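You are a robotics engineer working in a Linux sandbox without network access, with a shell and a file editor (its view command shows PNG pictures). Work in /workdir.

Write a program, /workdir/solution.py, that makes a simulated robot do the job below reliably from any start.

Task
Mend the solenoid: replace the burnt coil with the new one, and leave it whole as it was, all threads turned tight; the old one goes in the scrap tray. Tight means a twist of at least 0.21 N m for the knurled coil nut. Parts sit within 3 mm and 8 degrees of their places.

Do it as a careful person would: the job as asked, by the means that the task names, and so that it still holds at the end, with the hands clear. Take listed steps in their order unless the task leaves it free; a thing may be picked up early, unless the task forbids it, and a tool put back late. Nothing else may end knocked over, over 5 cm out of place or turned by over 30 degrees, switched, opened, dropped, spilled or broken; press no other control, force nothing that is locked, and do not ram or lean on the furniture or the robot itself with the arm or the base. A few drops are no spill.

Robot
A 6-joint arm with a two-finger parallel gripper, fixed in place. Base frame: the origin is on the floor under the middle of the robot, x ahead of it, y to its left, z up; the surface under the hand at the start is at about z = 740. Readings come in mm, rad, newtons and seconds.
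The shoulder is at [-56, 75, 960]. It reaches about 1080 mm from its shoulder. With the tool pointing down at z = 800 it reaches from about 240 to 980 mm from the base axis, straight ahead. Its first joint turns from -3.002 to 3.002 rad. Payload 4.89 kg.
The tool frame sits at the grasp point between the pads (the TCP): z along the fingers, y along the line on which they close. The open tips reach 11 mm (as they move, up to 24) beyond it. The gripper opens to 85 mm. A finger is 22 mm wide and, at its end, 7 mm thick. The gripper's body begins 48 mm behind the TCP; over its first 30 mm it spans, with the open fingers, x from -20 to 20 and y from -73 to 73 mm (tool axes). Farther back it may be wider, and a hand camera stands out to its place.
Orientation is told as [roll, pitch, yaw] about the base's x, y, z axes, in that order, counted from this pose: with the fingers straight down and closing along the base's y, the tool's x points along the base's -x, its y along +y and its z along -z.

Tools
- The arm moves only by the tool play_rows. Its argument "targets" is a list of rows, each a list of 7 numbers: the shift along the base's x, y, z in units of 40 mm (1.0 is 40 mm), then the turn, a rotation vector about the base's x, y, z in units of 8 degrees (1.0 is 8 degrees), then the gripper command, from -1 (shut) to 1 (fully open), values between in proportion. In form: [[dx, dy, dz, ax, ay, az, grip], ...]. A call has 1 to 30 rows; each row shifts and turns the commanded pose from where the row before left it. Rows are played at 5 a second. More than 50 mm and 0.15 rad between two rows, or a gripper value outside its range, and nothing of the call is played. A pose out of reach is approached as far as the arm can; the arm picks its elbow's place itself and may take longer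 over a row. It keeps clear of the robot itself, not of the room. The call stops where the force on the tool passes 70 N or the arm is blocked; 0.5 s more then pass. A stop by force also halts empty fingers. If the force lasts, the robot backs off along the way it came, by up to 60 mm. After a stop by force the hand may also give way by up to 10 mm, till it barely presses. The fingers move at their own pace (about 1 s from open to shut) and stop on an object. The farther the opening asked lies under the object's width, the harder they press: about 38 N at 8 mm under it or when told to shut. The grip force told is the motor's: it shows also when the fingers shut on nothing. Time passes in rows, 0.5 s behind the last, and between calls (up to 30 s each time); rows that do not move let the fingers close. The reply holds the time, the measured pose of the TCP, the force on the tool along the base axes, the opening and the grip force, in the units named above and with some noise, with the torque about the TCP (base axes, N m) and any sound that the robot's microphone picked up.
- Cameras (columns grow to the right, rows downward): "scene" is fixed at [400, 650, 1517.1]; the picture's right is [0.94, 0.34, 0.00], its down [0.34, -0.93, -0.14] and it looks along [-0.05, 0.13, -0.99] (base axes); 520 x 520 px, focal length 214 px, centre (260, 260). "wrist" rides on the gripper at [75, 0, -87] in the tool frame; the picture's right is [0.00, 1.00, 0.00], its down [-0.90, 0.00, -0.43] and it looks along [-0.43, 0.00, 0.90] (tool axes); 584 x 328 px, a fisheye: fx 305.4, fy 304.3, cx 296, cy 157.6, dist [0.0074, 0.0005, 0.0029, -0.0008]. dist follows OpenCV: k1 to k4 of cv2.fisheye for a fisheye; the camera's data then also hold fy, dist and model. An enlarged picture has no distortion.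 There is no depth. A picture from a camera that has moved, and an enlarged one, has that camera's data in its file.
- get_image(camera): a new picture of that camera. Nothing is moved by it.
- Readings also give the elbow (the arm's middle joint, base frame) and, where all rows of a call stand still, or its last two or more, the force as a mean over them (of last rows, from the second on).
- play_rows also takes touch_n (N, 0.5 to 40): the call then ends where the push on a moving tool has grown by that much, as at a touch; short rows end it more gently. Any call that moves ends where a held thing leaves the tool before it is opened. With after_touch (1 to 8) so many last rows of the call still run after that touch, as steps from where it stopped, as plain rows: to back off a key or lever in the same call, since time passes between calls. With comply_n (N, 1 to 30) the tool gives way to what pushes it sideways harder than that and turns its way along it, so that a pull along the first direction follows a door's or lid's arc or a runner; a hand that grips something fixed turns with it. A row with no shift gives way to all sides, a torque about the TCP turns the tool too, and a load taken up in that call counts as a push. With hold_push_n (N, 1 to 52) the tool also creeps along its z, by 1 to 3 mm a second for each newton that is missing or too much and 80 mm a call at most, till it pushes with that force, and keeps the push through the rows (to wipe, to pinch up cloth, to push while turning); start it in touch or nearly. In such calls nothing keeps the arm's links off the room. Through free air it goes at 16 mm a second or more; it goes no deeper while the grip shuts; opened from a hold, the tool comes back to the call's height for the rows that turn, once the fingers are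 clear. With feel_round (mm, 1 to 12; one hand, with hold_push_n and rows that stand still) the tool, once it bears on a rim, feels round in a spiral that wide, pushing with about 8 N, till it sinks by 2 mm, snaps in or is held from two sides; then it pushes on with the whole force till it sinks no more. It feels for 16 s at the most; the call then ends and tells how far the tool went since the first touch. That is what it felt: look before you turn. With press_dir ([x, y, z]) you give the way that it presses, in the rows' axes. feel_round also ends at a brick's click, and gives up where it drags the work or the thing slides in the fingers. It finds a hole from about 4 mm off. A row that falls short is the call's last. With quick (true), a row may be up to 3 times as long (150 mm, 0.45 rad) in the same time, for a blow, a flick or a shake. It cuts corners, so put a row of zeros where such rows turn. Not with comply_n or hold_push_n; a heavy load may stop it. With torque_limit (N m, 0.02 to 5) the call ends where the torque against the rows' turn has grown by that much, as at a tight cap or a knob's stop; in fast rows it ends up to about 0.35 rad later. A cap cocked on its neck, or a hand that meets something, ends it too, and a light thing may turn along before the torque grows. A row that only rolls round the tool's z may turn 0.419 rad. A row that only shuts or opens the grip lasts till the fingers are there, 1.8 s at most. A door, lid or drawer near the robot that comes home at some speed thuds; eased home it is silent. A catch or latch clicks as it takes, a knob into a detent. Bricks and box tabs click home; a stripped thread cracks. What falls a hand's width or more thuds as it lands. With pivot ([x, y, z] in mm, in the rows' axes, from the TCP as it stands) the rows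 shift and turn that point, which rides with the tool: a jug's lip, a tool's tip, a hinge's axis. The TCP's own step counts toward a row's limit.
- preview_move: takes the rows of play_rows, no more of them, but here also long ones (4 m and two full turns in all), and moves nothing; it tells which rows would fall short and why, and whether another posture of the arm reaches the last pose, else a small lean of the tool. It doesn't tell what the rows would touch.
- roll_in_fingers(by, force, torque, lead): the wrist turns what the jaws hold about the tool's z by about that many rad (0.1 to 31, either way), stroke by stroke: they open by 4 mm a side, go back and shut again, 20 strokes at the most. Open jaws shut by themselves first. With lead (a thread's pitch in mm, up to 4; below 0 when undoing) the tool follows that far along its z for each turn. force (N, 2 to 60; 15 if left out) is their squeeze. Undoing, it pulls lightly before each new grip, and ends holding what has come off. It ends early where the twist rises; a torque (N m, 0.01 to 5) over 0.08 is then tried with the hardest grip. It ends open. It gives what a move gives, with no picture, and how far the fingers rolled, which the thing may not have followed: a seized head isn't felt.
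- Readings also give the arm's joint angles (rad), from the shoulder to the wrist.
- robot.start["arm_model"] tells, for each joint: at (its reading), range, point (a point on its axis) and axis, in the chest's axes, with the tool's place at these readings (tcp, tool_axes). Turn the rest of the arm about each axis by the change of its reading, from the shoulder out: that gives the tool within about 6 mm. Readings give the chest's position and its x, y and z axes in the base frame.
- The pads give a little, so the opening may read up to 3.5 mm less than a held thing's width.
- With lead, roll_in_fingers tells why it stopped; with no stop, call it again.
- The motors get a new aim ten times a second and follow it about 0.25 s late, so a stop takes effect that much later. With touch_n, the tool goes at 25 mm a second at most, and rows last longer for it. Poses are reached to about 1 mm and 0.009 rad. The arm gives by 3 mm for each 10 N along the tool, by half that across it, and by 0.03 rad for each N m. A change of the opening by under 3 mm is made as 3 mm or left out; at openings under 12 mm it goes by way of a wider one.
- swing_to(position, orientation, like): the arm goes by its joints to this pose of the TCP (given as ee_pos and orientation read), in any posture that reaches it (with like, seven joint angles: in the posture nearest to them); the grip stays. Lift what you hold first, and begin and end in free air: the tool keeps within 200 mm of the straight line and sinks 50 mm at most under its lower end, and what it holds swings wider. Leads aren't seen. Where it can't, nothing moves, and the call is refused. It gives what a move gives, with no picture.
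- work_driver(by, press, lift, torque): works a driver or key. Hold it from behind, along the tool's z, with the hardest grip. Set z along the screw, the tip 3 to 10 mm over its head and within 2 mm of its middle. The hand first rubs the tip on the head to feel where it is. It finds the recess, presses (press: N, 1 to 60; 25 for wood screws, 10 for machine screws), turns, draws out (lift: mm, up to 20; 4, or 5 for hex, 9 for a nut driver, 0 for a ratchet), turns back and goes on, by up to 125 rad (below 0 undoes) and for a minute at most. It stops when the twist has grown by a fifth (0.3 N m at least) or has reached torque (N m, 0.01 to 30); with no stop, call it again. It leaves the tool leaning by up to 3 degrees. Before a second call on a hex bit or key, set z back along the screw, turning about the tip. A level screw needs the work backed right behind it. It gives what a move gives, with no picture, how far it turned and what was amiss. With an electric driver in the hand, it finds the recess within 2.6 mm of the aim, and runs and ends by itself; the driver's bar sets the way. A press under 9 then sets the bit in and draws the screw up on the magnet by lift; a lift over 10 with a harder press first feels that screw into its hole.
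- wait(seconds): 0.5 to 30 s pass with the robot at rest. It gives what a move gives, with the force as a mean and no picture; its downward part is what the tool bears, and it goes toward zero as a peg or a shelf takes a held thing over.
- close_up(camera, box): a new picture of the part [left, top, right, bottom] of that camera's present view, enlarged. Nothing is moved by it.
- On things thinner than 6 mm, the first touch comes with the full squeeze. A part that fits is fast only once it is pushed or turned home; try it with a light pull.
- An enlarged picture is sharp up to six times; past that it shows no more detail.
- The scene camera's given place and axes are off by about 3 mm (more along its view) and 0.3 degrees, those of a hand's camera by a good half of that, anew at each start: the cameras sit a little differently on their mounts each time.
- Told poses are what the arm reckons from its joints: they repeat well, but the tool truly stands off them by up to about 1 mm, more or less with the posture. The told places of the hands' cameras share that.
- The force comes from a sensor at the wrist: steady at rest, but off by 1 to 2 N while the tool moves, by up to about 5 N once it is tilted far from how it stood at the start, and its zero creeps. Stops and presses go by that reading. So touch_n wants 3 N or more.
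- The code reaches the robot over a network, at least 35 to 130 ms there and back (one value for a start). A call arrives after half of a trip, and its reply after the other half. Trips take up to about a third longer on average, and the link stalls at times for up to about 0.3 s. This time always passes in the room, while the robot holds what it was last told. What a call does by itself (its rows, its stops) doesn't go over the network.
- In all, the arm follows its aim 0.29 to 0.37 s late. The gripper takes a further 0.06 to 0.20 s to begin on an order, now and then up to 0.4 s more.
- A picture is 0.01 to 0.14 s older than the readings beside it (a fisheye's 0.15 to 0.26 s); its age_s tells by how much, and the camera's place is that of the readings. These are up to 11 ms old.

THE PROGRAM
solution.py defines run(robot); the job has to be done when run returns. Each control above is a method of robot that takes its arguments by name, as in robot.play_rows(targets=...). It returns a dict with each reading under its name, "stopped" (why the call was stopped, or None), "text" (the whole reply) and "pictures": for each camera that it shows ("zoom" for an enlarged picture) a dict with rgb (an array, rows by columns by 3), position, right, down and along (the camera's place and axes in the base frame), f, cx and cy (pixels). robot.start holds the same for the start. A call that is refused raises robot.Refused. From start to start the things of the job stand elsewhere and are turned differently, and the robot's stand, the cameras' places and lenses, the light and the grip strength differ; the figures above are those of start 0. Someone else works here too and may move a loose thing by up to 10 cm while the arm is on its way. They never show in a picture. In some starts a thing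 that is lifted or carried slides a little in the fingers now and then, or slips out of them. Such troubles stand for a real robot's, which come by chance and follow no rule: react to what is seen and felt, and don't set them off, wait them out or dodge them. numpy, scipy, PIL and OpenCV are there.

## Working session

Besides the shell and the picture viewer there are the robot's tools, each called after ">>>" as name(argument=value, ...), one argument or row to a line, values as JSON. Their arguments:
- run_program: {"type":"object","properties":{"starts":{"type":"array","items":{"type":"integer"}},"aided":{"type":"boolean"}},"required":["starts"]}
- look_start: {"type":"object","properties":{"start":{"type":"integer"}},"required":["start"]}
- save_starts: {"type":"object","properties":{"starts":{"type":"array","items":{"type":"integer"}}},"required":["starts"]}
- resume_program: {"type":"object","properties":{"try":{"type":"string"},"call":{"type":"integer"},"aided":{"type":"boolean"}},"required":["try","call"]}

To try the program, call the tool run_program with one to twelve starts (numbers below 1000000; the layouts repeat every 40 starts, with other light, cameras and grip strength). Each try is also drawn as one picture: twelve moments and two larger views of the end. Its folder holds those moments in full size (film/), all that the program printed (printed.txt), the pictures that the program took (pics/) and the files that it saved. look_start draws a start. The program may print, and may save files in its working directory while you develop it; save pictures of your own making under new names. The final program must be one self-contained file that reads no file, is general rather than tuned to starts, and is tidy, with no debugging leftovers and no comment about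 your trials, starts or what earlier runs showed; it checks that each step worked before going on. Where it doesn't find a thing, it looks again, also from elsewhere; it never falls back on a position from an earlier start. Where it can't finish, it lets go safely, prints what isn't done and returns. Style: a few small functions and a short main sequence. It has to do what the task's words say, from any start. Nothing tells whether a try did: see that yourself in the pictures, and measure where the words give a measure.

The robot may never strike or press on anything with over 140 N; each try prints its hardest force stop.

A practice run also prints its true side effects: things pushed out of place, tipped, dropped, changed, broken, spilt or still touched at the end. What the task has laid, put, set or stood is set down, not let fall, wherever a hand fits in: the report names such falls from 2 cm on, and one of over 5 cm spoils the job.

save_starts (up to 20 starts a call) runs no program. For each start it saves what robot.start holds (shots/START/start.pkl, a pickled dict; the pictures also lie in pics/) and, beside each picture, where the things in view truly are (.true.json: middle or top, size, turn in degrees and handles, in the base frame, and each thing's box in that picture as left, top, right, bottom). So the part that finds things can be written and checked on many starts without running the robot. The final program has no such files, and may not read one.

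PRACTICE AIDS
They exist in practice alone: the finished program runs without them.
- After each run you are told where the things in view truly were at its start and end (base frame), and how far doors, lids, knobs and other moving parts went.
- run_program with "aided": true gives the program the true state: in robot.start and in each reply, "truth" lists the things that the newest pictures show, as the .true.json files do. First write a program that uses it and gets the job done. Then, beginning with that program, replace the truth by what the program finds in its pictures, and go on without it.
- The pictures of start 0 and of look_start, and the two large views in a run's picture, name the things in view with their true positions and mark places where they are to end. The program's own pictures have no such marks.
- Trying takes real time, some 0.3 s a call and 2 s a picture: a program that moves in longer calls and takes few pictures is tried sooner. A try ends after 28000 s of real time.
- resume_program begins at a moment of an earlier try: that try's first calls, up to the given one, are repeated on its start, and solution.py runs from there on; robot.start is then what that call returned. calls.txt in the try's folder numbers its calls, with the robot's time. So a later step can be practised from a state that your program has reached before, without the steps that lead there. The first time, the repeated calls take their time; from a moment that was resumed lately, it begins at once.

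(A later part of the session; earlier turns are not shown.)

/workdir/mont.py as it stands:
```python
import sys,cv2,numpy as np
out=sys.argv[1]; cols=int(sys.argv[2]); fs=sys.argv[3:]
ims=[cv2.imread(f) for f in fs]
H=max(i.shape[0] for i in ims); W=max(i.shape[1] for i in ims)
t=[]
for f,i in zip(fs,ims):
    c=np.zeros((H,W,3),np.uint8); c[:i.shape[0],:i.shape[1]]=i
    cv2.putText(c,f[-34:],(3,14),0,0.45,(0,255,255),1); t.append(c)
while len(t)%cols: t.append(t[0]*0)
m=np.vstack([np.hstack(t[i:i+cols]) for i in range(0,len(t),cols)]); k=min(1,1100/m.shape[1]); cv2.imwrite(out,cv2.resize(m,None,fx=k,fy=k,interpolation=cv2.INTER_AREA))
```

```bash
cd /workdir && awk '/STEP fit_new_coil/,0' runs/025_start40/log.txt | cut -c1-215 | head -130
```

```text
STEP fit_new_coil
 #140 315.1 n=21 d=[-429.8, 296.1, -0.2] r=[-0.0, 0.0, 0.64]  -> [270.9, 768.9, 925.9] [0.005, -0.002, 0.972] F[-0.5, -0.2, 0.0] T0.01 w85.1 g0.2 
 #141 317.1 n=2 d=[0.0, 0.0, 0.0] r=[0.0, -0.0, 0.0]  -> [270.1, 769.7, 925.9] [0.003, -0.002, 0.972] F[-0.45, -0.31, 0.07] T0.02 w85.1 g0.1 
 #142 close_up {'camera': 'wrist', 'box': [223, 37, 368, 183]}
SEES new coil 0.959 [270.5, 770.1, 762.6] yaw 175.8 z-axis [-0.01, 0.0, 1.0] err [0.0, -0.4, 0.6] true yaw 86.0 tilt 0 cpu 1.4
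 #144 322.5 n=16 d=[-0.0, 0.4, -103.4] r=[-0.0, -0.0, 2.1]  -> [270.2, 770.2, 821.8] [0.0, 0.0, 3.072] F[-0.5, -0.5, 0.5] T0.02 w52.4 g0.0 
 #145 323.5 n=2 d=[0.0, 0.0, 0.0] r=[0.0, 0.0, -0.0]  -> [270.2, 770.1, 821.6] [0.0, 0.0, 3.07] F[-0.53, -0.49, 0.4] T0.02 w52.4 g0.1 
 #146 close_up {'camera': 'wrist', 'box': [181, 49, 412, 280]}
SEES new coil 0.942 [269.4, 769.6, 761.8] yaw 176.0 z-axis [0.0, 0.0, 1.0] err [-1.1, -1.0, -0.2] true yaw 86.0 tilt 0 cpu 0.1
 #148 324.6 n=1 d=[-1.0, -0.6, -2.6] r=[0.0, 0.0, 0.0]  -> [269.3, 769.0, 819.7] [0.002, 0.0, 3.07] F[0.1, -0.2, 0.2] T0.02 w52.4 g0.0 
 #149 327.2 n=10 d=[0.0, 0.2, -48.7] r=[0.0, -0.0, 0.0] {'touch_n': 6} -> [269.3, 769.3, 770.4] [0.0, 0.0, 3.07] F[-0.8, -0.6, 0.0] T0.02 w52.4 g0.1 
 #150 329.1 n=3 d=[0.0, 0.0, 0.0] r=[0.0, 0.0, -0.0]  -> [269.3, 769.3, 770.5] [0.0, 0.0, 3.07] F[-0.73, -0.61, 0.31] T0.02 w40.0 g43.1 
 #151 330.6 n=3 d=[0.0, 0.0, 21.1] r=[0.0, 0.0, 0.0] {'touch_n': 25} -> [269.2, 769.3, 791.2] [0.0, 0.0, 3.07] F[-0.6, -0.3, -2.0] T-0.01 w40.0 g43.4 
 #152 337.3 n=30 d=[248.7, -149.7, 120.1] r=[0.0, -0.01, -2.28]  -> [514.1, 621.7, 911.8] [0.007, 0.009, 0.791] F[-8.8, 4.6, -0.4] T0.01 w40.0 g44.0 
 #153 338.2 n=1 d=[23.0, -13.6, -0.1] r=[-0.0, -0.0, -0.0]  -> [541.9, 605.5, 929.1] [0.005, -0.003, 0.791] F[-1.9, -4.0, 31.5] T0.01 w0.0 g29.6 
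 #154 342.8  {'seconds': 4} -> [541.7, 605.9, 929.1] [-0.007, -0.004, 0.79] F[-3.52, -3.99, 30.81] T0.0 w0.0 g34.1 
PRINT fit_new_coil: the new coil slipped out of the fingers
 #155 345.4 n=3 d=[0.0, 0.0, 0.0] r=[-0.0, -0.0, 0.0]  -> [542.5, 606.2, 929.7] [-0.009, 0.0, 0.791] F[-0.34, -0.3, 0.12] T0.01 w12.1 g0.1 {'heard': 'thud'}
 #156 348.1 n=6 d=[0.0, 0.0, 51.0] r=[-0.0, 0.0, 0.0] {'touch_n': 25} -> [540.2, 606.1, 962.1] [-0.009, 0.0, 0.791] F[-0.5, -0.1, 0.0] T0.01 w12.1 g0.1 
 #157 349.2 n=2 d=[1.8, -0.8, 17.9] r=[0.0, 0.0, -0.21]  -> [542.0, 605.1, 979.9] [-0.007, -0.002, 0.581] F[-0.5, 0.0, -0.3] T0.02 w12.1 g0.1 
 #158 351.3 n=2 d=[0.0, 0.0, 0.0] r=[-0.0, -0.0, 0.0]  -> [541.9, 605.2, 979.9] [-0.007, -0.002, 0.583] F[-0.55, 0.0, -0.25] T0.02 w84.7 g0.0 
 #159 close_up {'camera': 'wrist', 'box': [220, 38, 375, 193]}
SEES new coil 0.075 [579.8, 628.1, 789.5] yaw -87.5 z-axis [-0.34, -0.16, 0.93] err [204.5, -310.5, 23.7] true yaw -52.0 tilt 90 cpu 1.4
 #160 354.2 n=4 d=[0.1, 0.1, 81.1] r=[0.0, 0.0, -0.0]  -> [542.1, 605.5, 1061.2] [0.002, 0.0, 0.583] F[-0.4, -0.3, 0.1] T0.02 w84.7 g0.1 
 #161 355.2 n=2 d=[0.0, 0.0, 0.0] r=[0.0, 0.0, 0.0]  -> [542.1, 605.5, 1061.2] [0.002, 0.0, 0.583] F[-0.48, -0.37, 0.19] T0.02 w84.7 g0.2 
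 #162 get_image {'camera': 'wrist'}
 #163 356.4 n=2 d=[0.0, 0.0, 0.0] r=[0.0, -0.0, 0.0]  -> [542.1, 605.5, 1061.3] [0.002, 0.0, 0.583] F[-0.52, -0.39, 0.16] T0.02 w84.7 g0.0 
 #164 close_up {'camera': 'wrist', 'box': [266, 195, 342, 270]}
SEES new coil 0.603 [720.7, 738.9, 804.5] yaw -134.8 z-axis [-0.68, 0.73, -0.07] err [350.3, -202.4, 41.2] true yaw -52.0 tilt 90 cpu 1.4
 #165 358.9 n=2 d=[0.0, 0.0, 0.0] r=[0.0, 0.0, -0.0]  -> [542.1, 605.5, 1061.3] [0.002, 0.0, 0.583] F[-0.57, -0.41, 0.12] T0.02 w84.7 g0.0 
 #166 close_up {'camera': 'wrist', 'box': [267, 217, 338, 289]}
SEES new coil 0.583 [734.3, 752.0, 788.2] yaw 139.7 z-axis [0.42, 0.43, 0.8] err [365.0, -198.8, 20.8] true yaw -52.0 tilt 90 cpu 1.4
 #167 361.4 n=2 d=[0.0, 0.0, 0.0] r=[-0.0, -0.0, -0.0]  -> [542.1, 605.5, 1061.3] [0.002, 0.0, 0.583] F[-0.55, -0.4, 0.1] T0.03 w84.7 g0.1 
 #168 close_up {'camera': 'wrist', 'box': [496, 91, 563, 159]}
SEES new coil 0.959 [374.7, 946.3, 758.3] yaw 36.1 z-axis [0.79, 0.62, 0.01] err [-0.4, 0.3, -1.2] true yaw -52.0 tilt 90 cpu 1.3
 #169 366.5 n=14 d=[-211.4, 229.7, -135.2] r=[-0.0, -0.0, 0.35]  -> [330.6, 835.3, 925.2] [-0.003, 0.005, 0.93] F[-0.5, -0.2, 0.2] T0.01 w84.7 g0.1 
 #170 367.6 n=2 d=[0.0, 0.0, 0.0] r=[0.0, -0.0, -0.0]  -> [331.0, 835.1, 925.5] [-0.002, 0.005, 0.928] F[-0.53, -0.25, 0.03] T0.02 w84.7 g0.0 
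 #171 close_up {'camera': 'wrist', 'box': [268, 160, 388, 280]}
SEES new coil 0.984 [375.0, 946.3, 759.2] yaw 67.6 z-axis [0.78, 0.62, 0.01] err [-0.1, 0.2, -0.3] true yaw -52.0 tilt 90 cpu 1.5
 #172 preview would fall short: row 2 (row 2: joint 3 at its end (1 is at the shoulder); short by 115.0 mm and 0.0 rad; no clear posture reaches the last pose from 
 #173 preview would fall short: row 2 (row 2: joint 3 at its end (1 is at the shoulder); short by 110.0 mm and 0.035 rad; no clear posture reaches the last pose fro
 #174 preview would fall short: row 2 (row 2: joint 3 at its end (1 is at the shoulder); short by 101.0 mm and 0.052 rad; no clear posture reaches the last pose fro
 #175 preview would fall short: row 2 (row 2: joint 3 at its end (1 is at the shoulder); short by 91.0 mm and 0.087 rad; no clear posture reaches the last pose from
 #176 preview would fall short: row 2 (row 2: joint 3 at its end (1 is at the shoulder); short by 79.0 mm and 0.105 rad; no clear posture reaches the last pose from
 #177 preview would fall short: row 2 (row 2: joint 3 at its end (1 is at the shoulder); short by 48.0 mm and 0.087 rad; no clear posture reaches the last pose from
 #179 371.4 n=6 d=[43.1, 108.2, -90.5] r=[0.34, -0.09, -0.25]  -> [374.1, 942.3, 835.5] [0.176, -0.304, 0.647] F[-0.8, -0.7, 0.0] T0.0 w58.1 g0.0 
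 #180 372.4 n=2 d=[0.0, 0.0, 0.0] r=[0.0, -0.0, 0.0]  -> [374.1, 942.3, 835.1] [0.176, -0.304, 0.647] F[-0.32, -0.18, -0.01] T0.02 w58.1 g0.0 
 #181 close_up {'camera': 'wrist', 'box': [167, 11, 390, 234]}
SEES new coil 0.985 [375.2, 945.9, 759.6] yaw -153.9 z-axis [0.78, 0.62, -0.01] err [0.3, -0.1, 0.1] true yaw -52.0 tilt 90 cpu 0.1
 #182 preview would fall short: row 1 (row 1: joint 3 at its end (1 is at the shoulder); short by 12.0 mm and 0.401 rad; no clear posture reaches the last pose from
 #183 preview would fall short: row 1 (row 1: joint 3 at its end (1 is at the shoulder); short by 12.0 mm and 0.349 rad; no clear posture reaches the last pose from
 #184 preview would fall short: row 1 (row 1: joint 3 at its end (1 is at the shoulder); short by 12.0 mm and 0.314 rad; no clear posture reaches the last pose from
 #185 preview would fall short: row 1 (row 1: joint 3 at its end (1 is at the shoulder); short by 11.0 mm and 0.262 rad; no clear posture reaches the last pose from
 #186 preview would fall short: row 1 (row 1: joint 3 at its end (1 is at the shoulder); short by 11.0 mm and 0.227 rad; no clear posture reaches the last pose from
 #187 preview would fall short: row 1 (row 1: joint 3 at its end (1 is at the shoulder); short by 9.0 mm and 0.157 rad; no clear posture reaches the last pose from 
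 #189 373.7 n=1 d=[0.1, 0.1, 2.2] r=[0.0, 0.0, -0.0]  -> [373.5, 943.1, 837.3] [0.176, -0.304, 0.647] F[-0.2, -0.1, -0.5] T0.0 w58.1 g0.0 
 #190 377.2 n=14 d=[0.2, -0.0, -69.3] r=[0.0, 0.0, -0.0] {'touch_n': 6} -> [373.9, 943.0, 768.7] [0.185, -0.302, 0.646] F[-0.8, -0.5, 0.4] T0.0 w58.1 g0.1 
 #191 379.0 n=3 d=[0.0, 0.0, 0.0] r=[-0.0, -0.0, 0.0]  -> [374.2, 942.7, 770.1] [0.183, -0.302, 0.646] F[-0.33, 0.01, 2.04] T0.01 w40.0 g43.8 
PRINT fit_new_coil: the fingers missed the new coil
 #192 380.7 n=3 d=[0.0, 0.0, 0.0] r=[0.0, -0.0, 0.0]  -> [374.6, 943.2, 768.4] [0.183, -0.302, 0.646] F[-0.15, 0.05, 1.05] T0.01 w52.4 g0.0 
 #193 384.0 n=7 d=[0.0, 0.0, 66.4] r=[0.0, 0.0, 0.0] {'touch_n': 25} -> [374.3, 943.4, 835.2] [0.183, -0.302, 0.646] F[-0.2, -0.2, -0.6] T0.01 w52.4 g0.2 
 #194 385.9 n=6 d=[-43.3, -108.3, 91.1] r=[-0.34, 0.08, 0.26]  -> [330.5, 834.1, 926.6] [0.0, 0.003, 0.932] F[0.1, -0.2, -0.1] T0.02 w52.4 g0.1 
 #195 387.6 n=2 d=[0.0, 0.0, 0.0] r=[-0.0, -0.0, -0.0]  -> [330.6, 834.2, 926.7] [0.0, 0.003, 0.932] F[-0.09, 0.01, -0.08] T0.01 w85.1 g0.1 
 #196 close_up {'camera': 'wrist', 'box': [266, 160, 386, 280]}
SEES new coil 0.984 [375.7, 945.8, 759.2] yaw 77.2 z-axis [0.76, 0.65, 0.01] err [-0.4, 0.7, -0.3] true yaw -50.0 tilt 90 cpu 1.4
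 #197 preview would fall short: row 2 (row 2: joint 3 at its end (1 is at the shoulder); short by 116.0 mm and 0.0 rad; no clear posture reaches the last pose from 
 #198 preview would fall short: row 2 (row 2: joint 3 at its end (1 is at the shoulder); short by 110.0 mm and 0.035 rad; no clear posture reaches the last pose fro
 #199 preview would fall short: row 2 (row 2: joint 3 at its end (1 is at the shoulder); short by 101.0 mm and 0.052 rad; no clear posture reaches the last pose fro
 #200 preview would fall short: row 2 (row 2: joint 3 at its end (1 is at the shoulder); short by 91.0 mm and 0.087 rad; no clear posture reaches the last pose from
 #201 preview would fall short: row 2 (row 2: joint 3 at its end (1 is at the shoulder); short by 79.0 mm and 0.105 rad; no clear posture reaches the last pose from
 #202 preview would fall short: row 2 (row 2: joint 3 at its end (1 is at the shoulder); short by 48.0 mm and 0.087 rad; no clear posture reaches the last pose from
 #204 391.2 n=6 d=[43.6, 108.4, -90.8] r=[0.34, -0.09, -0.23]  -> [374.4, 942.8, 836.6] [0.171, -0.302, 0.675] F[-0.6, 0.3, 0.5] T-0.01 w57.2 g0.1 
 #205 392.3 n=2 d=[0.0, 0.0, 0.0] r=[0.0, 0.0, -0.0]  -> [374.5, 942.7, 836.1] [0.171, -0.304, 0.677] F[-0.7, -0.1, 0.66] T-0.01 w57.2 g0.1 
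 #206 close_up {'camera': 'wrist', 'box': [166, 10, 389, 232]}
SEES new coil 0.987 [375.4, 945.7, 759.6] yaw -149.6 z-axis [0.77, 0.64, -0.01] err [-0.5, 0.8, 0.1] true yaw -50.0 tilt 90 cpu 0.1
 #207 preview would fall short: row 1 (row 1: joint 3 at its end (1 is at the shoulder); short by 11.0 mm and 0.384 rad; no clear posture reaches the last pose from
 #208 preview would fall short: row 1 (row 1: joint 3 at its end (1 is at the shoulder); short by 11.0 mm and 0.332 rad; no clear posture reaches the last pose from
 #209 preview would fall short: row 1 (row 1: joint 3 at its end (1 is at the shoulder); short by 11.0 mm and 0.297 rad; no clear posture reaches the last pose from
 #210 preview would fall short: row 1 (row 1: joint 3 at its end (1 is at the shoulder); short by 11.0 mm and 0.244 rad; no clear posture reaches the last pose from
 #211 preview would fall short: row 1 (row 1: joint 3 at its end (1 is at the shoulder); short by 11.0 mm and 0.209 rad; no clear posture reaches the last pose from
 #212 preview would fall short: row 1 (row 1: joint 3 at its end (1 is at the shoulder); short by 9.0 mm and 0.14 rad; no clear posture reaches the last pose from h
 #214 393.5 n=1 d=[-0.2, 0.0, -1.2] r=[0.0, -0.0, -0.0]  -> [374.6, 942.8, 834.9] [0.171, -0.304, 0.677] F[-0.3, -0.2, 0.6] T0.0 w57.2 g0.0 
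 #215 397.0 n=14 d=[-0.1, 0.0, -66.8] r=[0.0, -0.0, -0.0] {'touch_n': 6} -> [374.4, 942.6, 767.6] [0.171, -0.304, 0.668] F[-0.7, -0.3, 0.7] T0.01 w57.2 g0.1 
 #216 398.9 n=3 d=[0.0, 0.0, 0.0] r=[-0.0, -0.0, 0.0]  -> [374.6, 942.6, 769.1] [0.169, -0.304, 0.668] F[-0.66, -0.01, 2.46] T-0.02 w44.0 g43.1 
 #218 400.5 n=3 d=[0.0, 0.0, 21.5] r=[0.0, -0.0, 0.0] {'touch_n': 25} -> [374.7, 942.5, 788.9] [0.169, -0.304, 0.668] F[0.1, -0.4, -1.6] T0.02 w44.0 g42.2 
 #219 407.2 n=30 d=[71.3, -426.7, 26.7] r=[-0.32, 0.13, 1.47]  -> [447.0, 516.2, 815.7] [-0.003, -0.007, 2.167] F[-0.9, -0.4, -0.8] T0.02 w40.7 g42.3 
 #220 409.1 n=8 d=[-0.4, -0.1, -31.9] r=[-0.0, -0.0, 0.0] {'touch_n': 7} -> [446.2, 516.3, 799.8] [0.004, 0.004, 2.168] F[-0.4, 0.1, -1.2] T-0.01 w40.7 g43.1 {'stopped in row 7': 'the force on the tool changed by as
PRINT fit_new_coil: the new coil did not come to rest where it should
 #222 411.4 n=5 d=[0.0, 0.0, 40.4] r=[-0.0, -0.0, 0.0] {'touch_n': 25} -> [446.1, 516.0, 839.9] [0.004, 0.004, 2.168] F[-0.6, -0.1, -1.9] T-0.01 w40.7 g42.4 
 #223 415.7 n=18 d=[78.7, -67.9, -41.9] r=[0.0, -0.0, -1.72]  -> [524.5, 449.0, 798.0] [-0.001, 0.0, 0.45] F[-0.3, -0.3, -1.3] T0.02 w40.5 g42.4 
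 #224 416.9 n=4 d=[0.1, -0.2, -13.9] r=[0.0, 0.0, -0.0] {'touch_n': 7} -> [524.5, 449.1, 797.1] [-0.001, 0.0, 0.452] F[-0.6, -0.4, -1.2] T0.03 w40.5 g42.3 {'stopped in row 3': 'the force on the tool changed by as mu
PRINT fit_new_coil: the new coil did not come to rest where it should
 #226 419.2 n=5 d=[0.0, 0.0, 40.1] r=[-0.0, -0.0, -0.0] {'touch_n': 25} -> [524.8, 448.4, 838.1] [-0.001, 0.0, 0.452] F[-0.8, -0.2, -1.7] T0.0 w40.5 g42.2 
 #227 421.9 n=10 d=[-158.7, 78.0, -39.3] r=[0.0, 0.0, 0.26]  -> [366.4, 526.9, 799.1] [0.002, 0.003, 0.707] F[-0.2, -0.2, -2.1] T0.02 w40.5 g41.5 
 #228 423.2 n=4 d=[-0.2, 0.0, -14.3] r=[0.0, -0.0, -0.0] {'touch_n': 7} -> [366.6, 526.6, 795.8] [0.002, 0.003, 0.705] F[-0.6, -0.3, -1.7] T0.01 w40.5 g41.3 {'stopped in row 4': 'the force on the tool changed by as 
 #229 424.9 n=3 d=[0.0, 0.0, 0.0] r=[0.0, -0.0, 0.0]  -> [366.5, 526.6, 796.0] [0.003, -0.005, 0.705] F[-0.71, -0.06, -0.3] T0.01 w52.8 g0.0 
 #230 428.1 n=7 d=[0.0, 0.0, 62.6] r=[-0.0, -0.0, -0.0] {'touch_n': 25} -> [365.8, 526.5, 858.5] [0.003, -0.005, 0.705] F[-0.6, 0.2, -0.6] T0.0 w52.8 g0.0 
 #231 429.3 n=3 d=[-0.3, -0.0, 67.5] r=[-0.0, 0.0, -0.0]  -> [365.5, 525.9, 926.3] [-0.007, 0.0, 0.705] F[-0.6, -0.1, -0.1] T0.0 w52.8 g0.0 
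 #232 430.8 n=2 d=[0.0, 0.0, 0.0] r=[-0.0, 0.0, 0.0]  -> [365.5, 525.9, 926.3] [-0.007, 0.0, 0.705] F[-0.79, 0.02, -0.23] T0.01 w84.7 g0.0 
 #233 close_up {'camera': 'wrist', 'box': [226, 38, 370, 183]}
SEES new coil 0.989 [369.3, 526.2, 758.9] yaw 49.1 z-axis [0.76, 0.65, 0.01] err [0.3, 0.1, -0.6] true yaw -49.0 tilt 90 cpu 1.3
 #235 433.7 n=4 d=[3.6, -0.0, -94.7] r=[0.0, 0.0, 0.01]  -> [369.7, 525.9, 831.3] [0.002, 0.003, 0.714] F[-0.5, -0.1, 0.4] T0.03 w51.9 g0.0 
 #236 434.8 n=2 d=[0.0, 0.0, 0.0] r=[0.0, -0.0, 0.0]  -> [369.6, 526.2, 831.2] [0.002, 0.002, 0.714] F[-0.51, -0.05, 0.58] T0.02 w51.9 g0.1 
 #237 close_up {'camera': 'wrist', 'box': [189, 47, 404, 262]}
SEES new coil 0.989 [368.9, 525.8, 758.7] yaw -11.1 z-axis [0.76, 0.65, 0.0] err [-0.1, -0.2, -0.8] true yaw -49.0 tilt 90 cpu 0.1
 #239 435.8 n=1 d=[-0.5, -0.4, -2.9] r=[0.0, -0.0, -0.0]  -> [369.1, 525.6, 828.0] [0.002, 0.002, 0.714] F[-0.2, -0.2, 0.5] T0.01 w51.9 g0.1 
 #240 439.1 n=13 d=[-0.0, 0.0, -60.6] r=[-0.0, -0.0, -0.0] {'touch_n': 6} -> [369.3, 525.9, 766.9] [0.002, 0.002, 0.714] F[-0.7, -0.2, 0.2] T0.02 w51.9 g0.0 
 #241 441.0 n=3 d=[0.0, 0.0, 0.0] r=[0.0, -0.0, 0.0]  -> [369.3, 526.0, 766.9] [0.002, 0.002, 0.714] F[-0.71, -0.38, 0.16] T0.03 w40.0 g42.9 
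 #243 442.5 n=3 d=[0.0, 0.0, 21.0] r=[0.0, -0.0, 0.0] {'touch_n': 25} -> [368.9, 525.9, 788.3] [0.002, 0.002, 0.714] F[-0.3, -0.4, -1.9] T0.01 w40.0 g43.2 
 #244 445.8 n=13 d=[-3.9, 1.3, 0.0] r=[-0.0, -0.0, 1.56]  -> [365.3, 527.6, 787.9] [0.0, -0.005, 2.271] F[-0.4, -0.6, -1.6] T0.01 w40.0 g42.4 
 #245 447.3 n=4 d=[-0.0, -0.1, -13.9] r=[-0.0, -0.0, 0.0] {'touch_n': 7} -> [365.7, 527.4, 774.3] [0.0, -0.005, 2.279] F[-0.3, -0.4, -1.4] T0.02 w40.0 g42.6 
 #246 449.3 n=12 d=[-0.2, -0.1, -18.0] r=[-0.0, -0.0, -0.0] {'touch_n': 4} -> [365.8, 527.5, 767.4] [0.0, -0.005, 2.279] F[-0.2, -0.4, -1.5] T0.02 w40.0 g42.8 {'stopped in row 7': 'the force on the tool changed by a
 #247 450.8 n=3 d=[0.0, 0.0, 0.0] r=[0.0, -0.0, 0.0]  -> [365.7, 527.6, 767.5] [-0.002, 0.003, 2.279] F[-0.16, -0.06, -0.31] T0.02 w52.4 g0.0 
 #248 454.0 n=7 d=[0.0, 0.0, 64.1] r=[-0.0, -0.0, -0.0] {'touch_n': 25} -> [365.3, 527.3, 831.5] [-0.002, 0.002, 2.279] F[-0.5, -0.8, -0.5] T-0.01 w52.4 g0.1 
 #249 457.1 n=12 d=[0.4, -0.3, 94.5] r=[0.0, 0.0, -1.57]  -> [365.0, 527.2, 926.6] [0.0, -0.004, 0.702] F[-0.6, -0.4, -0.1] T0.0 w52.4 g0.1 
 #250 458.8 n=2 d=[0.0, 0.0, 0.0] r=[0.0, -0.0, -0.0]  -> [365.8, 527.8, 926.5] [0.0, -0.004, 0.703] F[-0.6, -0.33, -0.11] T0.0 w85.1 g0.1 
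 #251 close_up {'camera': 'wrist', 'box': [223, 36, 368, 181]}
SEES new coil 0.979 [367.7, 526.5, 759.0] yaw 27.7 z-axis [-0.65, 0.76, -0.01] err [0.5, -0.6, -0.5] true yaw 41.0 tilt 90 cpu 1.4
 #253 463.4 n=12 d=[1.9, -0.9, -94.8] r=[-0.0, 0.0, -1.56]  -> [368.0, 526.1, 831.8] [0.002, -0.002, -0.854] F[-0.5, -0.4, 0.3] T0.02 w53.2 g0.0 
 #254 464.5 n=2 d=[0.0, 0.0, 0.0] r=[-0.0, 0.0, 0.0]  -> [368.0, 526.1, 832.1] [0.004, -0.002, -0.852] F[-0.56, -0.48, 0.22] T0.02 w53.2 g0.1 
 #255 close_up {'camera': 'wrist', 'box': [189, 46, 404, 260]}
SEES new coil 0.977 [367.7, 525.8, 759.1] yaw -23.0 z-axis [-0.65, 0.76, -0.01] err [0.6, -1.2, -0.4] true yaw 41.0 tilt 90 cpu 0.1
 #257 465.5 n=1 d=[-0.1, -0.5, -0.2] r=[-0.0, 0.0, -0.0]  -> [367.9, 526.1, 832.1] [0.004, -0.002, -0.86] F[-0.8, -0.3, -0.1] T0.02 w53.2 g0.0 
 #258 468.8 n=13 d=[-0.1, -0.1, -63.6] r=[-0.0, 0.0, 0.0] {'touch_n': 6} -> [368.0, 525.3, 768.0] [0.0, 0.007, -0.86] F[-0.6, -0.2, 0.1] T0.02 w53.2 g0.1 
 #259 470.7 n=3 d=[0.0, 0.0, 0.0] r=[0.0, -0.0, 0.0]  -> [368.0, 525.3, 768.0] [0.0, 0.007, -0.86] F[-0.47, -0.02, 0.17] T0.01 w40.0 g43.0 
 #261 472.2 n=3 d=[0.0, 0.0, 21.3] r=[0.0, -0.0, 0.0] {'touch_n': 25} -> [367.7, 525.4, 789.1] [0.0, 0.007, -0.86] F[0.0, -0.1, -2.1] T-0.01 w40.0 g43.3 
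 #262 474.9 n=10 d=[1.3, -6.0, 39.2] r=[0.95, 0.62, -0.19]  -> [369.6, 519.1, 828.4] [-0.011, 1.134, -1.099] F[0.5, -1.4, 0.8] T-0.03 w40.0 g43.1 
 #263 477.8 n=11 d=[-0.1, 0.1, -50.0] r=[0.0, -0.0, -0.0] {'touch_n': 7} -> [369.4, 520.3, 777.9] [-0.011, 1.131, -1.098] F[0.3, -1.5, 0.8] T-0.04 w40.0 g43.4 
 #264 479.9 n=12 d=[-0.1, -0.2, -17.8] r=[0.0, -0.0, -0.0] {'touch_n': 4} -> [369.4, 519.6, 770.0] [-0.002, 1.134, -1.093] F[0.8, -2.0, 3.0] T-0.02 w40.0 g42.1 {'stopped in row 8': 'the force on the tool changed by 
 #265 481.6 n=3 d=[0.0, 0.0, 0.0] r=[0.0, 0.0, 0.0]  -> [369.4, 519.6, 770.0] [-0.002, 1.134, -1.093] F[0.71, -1.95, 2.67] T-0.01 w52.4 g0.1 
```

View /workdir/runs/025_start40/film.png

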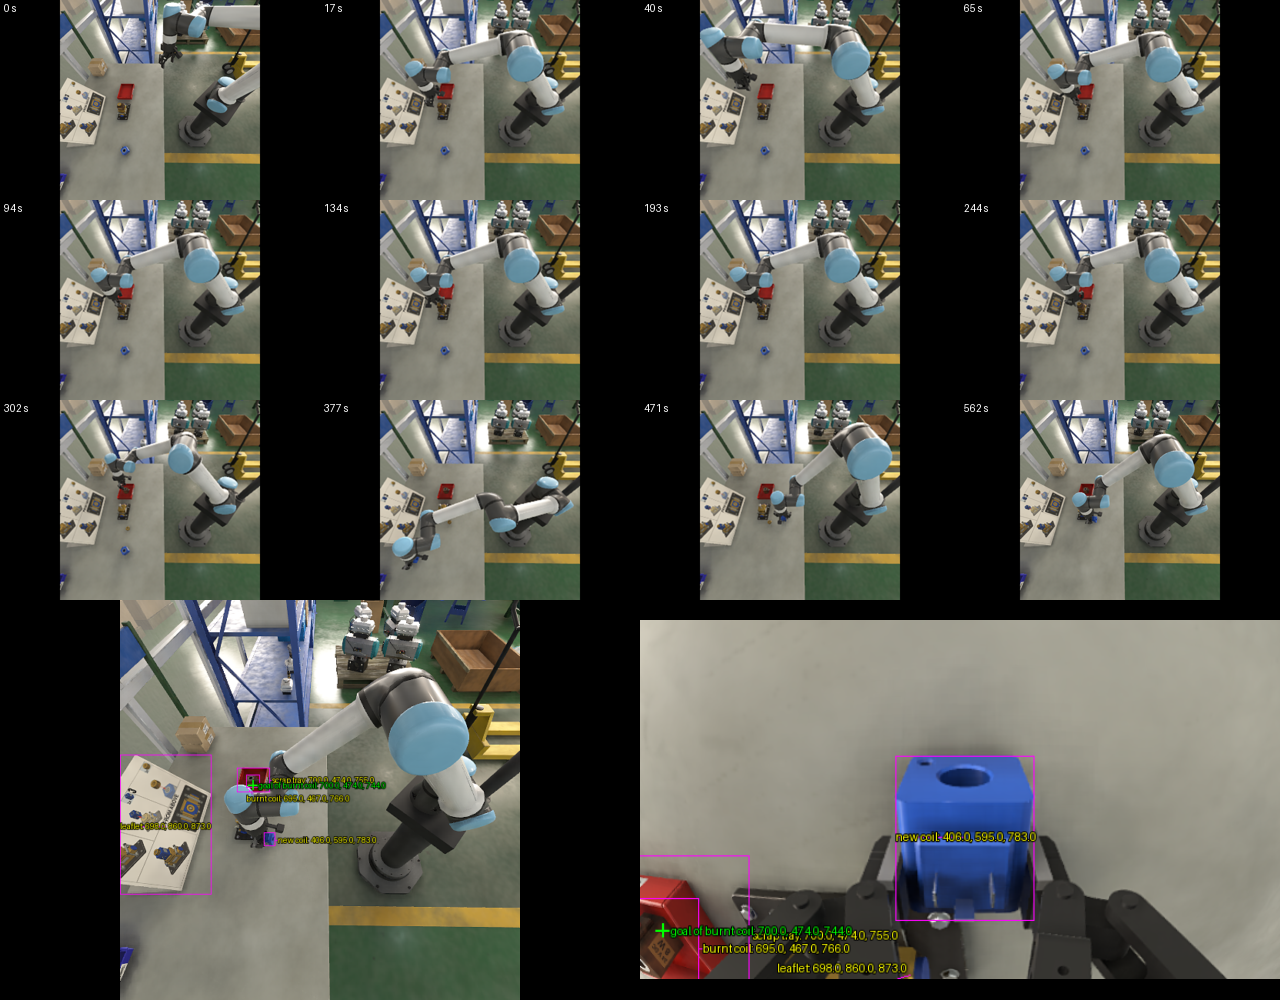

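```bash
cd /workdir && awk '/ #265 /,0' runs/025_start40/log.txt | cut -c1-215; python3 mont.py /tmp/m.png 4 runs/025_start40/s2[3-9]*.jpg
```

```text
 #265 481.6 n=3 d=[0.0, 0.0, 0.0] r=[0.0, 0.0, 0.0]  -> [369.4, 519.6, 770.0] [-0.002, 1.134, -1.093] F[0.71, -1.95, 2.67] T-0.01 w52.4 g0.1 
 #266 484.8 n=7 d=[0.0, 0.0, 63.9] r=[-0.0, 0.0, 0.0] {'touch_n': 25} -> [369.1, 519.2, 834.0] [0.0, 1.134, -1.091] F[0.7, -1.4, 2.5] T0.0 w52.4 g0.0 
 #267 488.7 n=16 d=[-3.7, 7.5, 92.1] r=[-0.58, -1.33, 1.44]  -> [365.6, 527.5, 926.2] [0.004, 0.0, 0.709] F[-0.2, -0.3, -0.5] T0.01 w52.4 g0.1 
 #268 490.4 n=2 d=[0.0, 0.0, 0.0] r=[-0.0, 0.0, -0.0]  -> [365.6, 527.4, 926.2] [0.004, 0.0, 0.709] F[-0.23, -0.48, -0.47] T0.01 w85.1 g0.1 
 #269 close_up {'camera': 'wrist', 'box': [223, 37, 368, 182]}
SEES new coil 0.954 [372.2, 507.2, 763.3] yaw 117.5 z-axis [-0.01, -0.0, 1.0] err [-0.3, -0.5, 1.3] true yaw 27.0 tilt 0 cpu 1.4
 #271 494.5 n=10 d=[6.6, -20.0, -103.6] r=[-0.0, -0.0, 1.34]  -> [373.7, 507.5, 822.1] [0.002, -0.003, 2.047] F[-1.1, 0.0, 0.3] T0.03 w52.4 g0.0 
 #272 495.6 n=2 d=[0.0, 0.0, 0.0] r=[0.0, -0.0, 0.0]  -> [373.7, 507.6, 822.2] [0.002, -0.003, 2.044] F[-0.87, -0.07, 0.13] T0.02 w52.4 g0.1 
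 #273 close_up {'camera': 'wrist', 'box': [184, 50, 415, 281]}
SEES new coil 0.955 [371.7, 507.6, 761.7] yaw 117.3 z-axis [-0.0, -0.0, 1.0] err [-0.8, -0.0, -0.3] true yaw 27.0 tilt 0 cpu 0.1
 #275 496.6 n=1 d=[-2.0, 0.1, -2.6] r=[-0.0, -0.0, 0.0]  -> [370.6, 507.4, 819.9] [-0.002, 0.005, 2.044] F[-0.6, -0.4, 0.3] T0.03 w52.4 g0.1 
 #276 499.3 n=10 d=[0.3, 0.1, -48.9] r=[0.0, 0.0, 0.0] {'touch_n': 6} -> [370.7, 507.6, 771.0] [0.0, 0.005, 2.044] F[-0.3, 0.1, 0.4] T0.02 w52.4 g0.0 
 #277 501.0 n=3 d=[0.0, 0.0, 0.0] r=[-0.0, -0.0, -0.0]  -> [370.8, 507.7, 771.1] [0.002, -0.002, 2.044] F[-0.49, -0.51, 0.25] T0.04 w40.0 g44.1 
 #278 502.5 n=3 d=[0.0, 0.0, 21.6] r=[-0.0, 0.0, -0.0] {'touch_n': 25} -> [370.6, 507.5, 791.8] [0.002, -0.002, 2.044] F[-0.4, -0.2, -1.9] T0.0 w40.0 g43.8 
 #279 507.2 n=20 d=[166.0, 101.2, 120.1] r=[0.0, 0.0, -1.26]  -> [533.7, 607.5, 914.7] [0.005, 0.018, 0.79] F[-10.0, -5.2, 4.9] T-0.03 w40.0 g43.6 
 #280 508.3 n=2 d=[0.0, 0.0, 0.0] r=[-0.0, 0.0, 0.0]  -> [533.9, 607.6, 914.6] [0.005, 0.016, 0.79] F[-9.76, -4.87, 4.79] T-0.02 w40.0 g43.3 
 #281 close_up {'camera': 'wrist', 'box': [140, 65, 451, 328]}
SEES new coil 0.966 [527.7, 599.9, 885.8] yaw 45.8 z-axis [0.41, 0.41, 0.82] err [0.5, 0.5, 0.1] true yaw -45.0 tilt 35 cpu 0.1
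 #282 511.2 n=15 d=[-3.5, -4.9, -46.5] r=[0.43, -0.44, -0.0] {'touch_n': 13} -> [533.7, 603.6, 903.0] [-0.005, -0.621, 0.787] F[-0.6, 0.7, -2.0] T-0.08 w40.0 g44.1 {'stopped in row 11': 'the force on the tool change
PRINT fit_new_coil: the new coil did not come to rest where it should
 #284 514.1 n=6 d=[0.0, 0.0, 53.4] r=[-0.0, -0.0, 0.0] {'touch_n': 25} -> [533.4, 603.6, 956.6] [-0.005, -0.62, 0.787] F[-0.2, 0.5, -2.8] T-0.04 w40.0 g44.0 
 #285 517.0 n=11 d=[-161.8, -69.7, -137.5] r=[-0.44, 0.44, -0.08]  -> [371.8, 533.4, 819.3] [-0.002, 0.0, 0.705] F[-0.6, 0.3, -1.5] T0.01 w40.0 g44.0 
 #286 518.4 n=4 d=[-0.0, 0.1, -14.1] r=[0.0, 0.0, 0.0] {'touch_n': 7} -> [372.3, 534.0, 804.8] [-0.002, -0.002, 0.705] F[0.0, 0.3, -1.3] T0.01 w40.0 g43.8 
 #287 521.5 n=12 d=[-0.2, -0.0, -18.0] r=[0.0, 0.0, 0.0] {'touch_n': 4} -> [372.2, 534.2, 787.1] [-0.002, -0.002, 0.705] F[-0.6, 0.2, -1.1] T0.01 w40.0 g43.1 
PRINT fit_new_coil: the new coil did not come to rest where it should
STEP withdraw
 #289 524.0 n=5 d=[0.0, 0.0, 43.9] r=[0.0, -0.0, 0.0] {'touch_n': 25} -> [371.7, 534.2, 831.0] [-0.002, -0.002, 0.705] F[-0.4, -0.1, -1.9] T0.01 w40.0 g43.6 
 #290 526.3 n=8 d=[93.8, -93.3, -12.0] r=[0.0, 0.0, -0.2]  -> [465.8, 440.5, 819.4] [0.001, 0.002, 0.503] F[-0.5, 0.0, -1.5] T0.01 w40.0 g43.5 
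 #291 527.8 n=4 d=[-0.0, 0.1, -14.1] r=[0.0, -0.0, -0.0] {'touch_n': 7} -> [466.0, 440.9, 805.5] [0.001, 0.002, 0.505] F[-0.5, -0.3, -1.1] T0.0 w40.0 g43.3 
 #292 530.8 n=12 d=[-0.1, -0.0, -18.2] r=[0.0, -0.0, -0.0] {'touch_n': 4} -> [465.8, 440.7, 787.3] [0.001, 0.002, 0.505] F[-0.3, 0.0, -1.6] T0.01 w40.0 g44.0 
PRINT withdraw: the new coil did not come to rest where it should
 #294 533.3 n=5 d=[0.0, 0.0, 43.9] r=[0.0, 0.0, 0.0] {'touch_n': 25} -> [465.5, 440.9, 831.5] [0.001, 0.002, 0.505] F[-0.4, -0.5, -1.9] T0.01 w40.0 g44.2 
 #295 536.2 n=11 d=[-111.8, 157.4, -12.2] r=[0.0, -0.0, 0.28]  -> [354.0, 597.7, 818.8] [0.0, 0.004, 0.773] F[-0.2, -0.2, -1.6] T0.0 w40.0 g43.5 
 #296 537.6 n=4 d=[-0.0, 0.1, -14.0] r=[0.0, -0.0, 0.0] {'touch_n': 7} -> [354.3, 598.0, 804.9] [0.0, 0.004, 0.773] F[-0.1, -0.2, -1.2] T0.02 w40.0 g43.8 
 #297 540.7 n=12 d=[-0.1, 0.0, -18.0] r=[0.0, -0.0, 0.0] {'touch_n': 4} -> [354.3, 598.2, 786.7] [0.0, 0.003, 0.782] F[-0.8, 0.0, -1.5] T0.01 w40.0 g44.2 
PRINT withdraw: the new coil did not come to rest where it should
 #299 543.1 n=5 d=[0.0, 0.0, 41.1] r=[-0.0, 0.0, -0.0] {'touch_n': 25} -> [354.0, 598.1, 827.9] [0.0, 0.003, 0.782] F[-0.3, -0.2, -1.9] T0.0 w40.0 g44.1 
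 #300 545.4 n=8 d=[56.6, -119.0, -6.0] r=[0.0, -0.0, -0.18]  -> [410.9, 479.2, 822.3] [0.0, -0.002, 0.604] F[-0.7, 0.2, -1.8] T0.0 w40.0 g43.5 
 #301 547.0 n=5 d=[-0.1, -0.0, -17.1] r=[-0.0, 0.0, 0.0] {'touch_n': 7} -> [410.8, 479.2, 804.7] [0.0, -0.002, 0.604] F[-0.3, -0.2, -1.3] T0.03 w40.0 g44.0 
 #302 550.1 n=12 d=[-0.1, -0.0, -17.9] r=[-0.0, 0.0, 0.0] {'touch_n': 4} -> [410.9, 479.4, 786.5] [0.0, -0.002, 0.604] F[-0.8, -0.3, -1.5] T0.01 w40.0 g43.8 
PRINT withdraw: the new coil did not come to rest where it should
 #304 552.5 n=5 d=[0.0, 0.0, 41.1] r=[0.0, -0.0, -0.0] {'touch_n': 25} -> [410.4, 478.5, 827.0] [0.0, -0.002, 0.604] F[0.0, 0.0, -2.0] T0.0 w40.0 g44.0 
 #305 554.5 n=7 d=[3.5, 124.1, 51.3] r=[-0.0, 0.0, 0.11]  -> [413.7, 603.4, 879.4] [-0.003, -0.002, 0.712] F[-0.6, 0.1, -1.5] T0.01 w40.0 g43.6 
 #306 558.4 n=16 d=[0.1, -0.1, -74.1] r=[0.0, 0.0, 0.0] {'touch_n': 7} -> [413.9, 603.8, 805.5] [-0.003, -0.002, 0.71] F[-1.0, 0.0, -1.5] T0.01 w40.0 g44.3 
 #307 561.5 n=12 d=[0.1, -0.2, -18.2] r=[0.0, 0.0, 0.0] {'touch_n': 4} -> [414.5, 603.2, 787.3] [-0.003, -0.002, 0.71] F[-0.6, 0.4, -1.2] T0.01 w40.0 g44.0 
PRINT withdraw: the new coil did not come to rest where it should
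PRINT Not done: fit_new_coil, put_on_nut
PRINT calls 307 time 561.5
```

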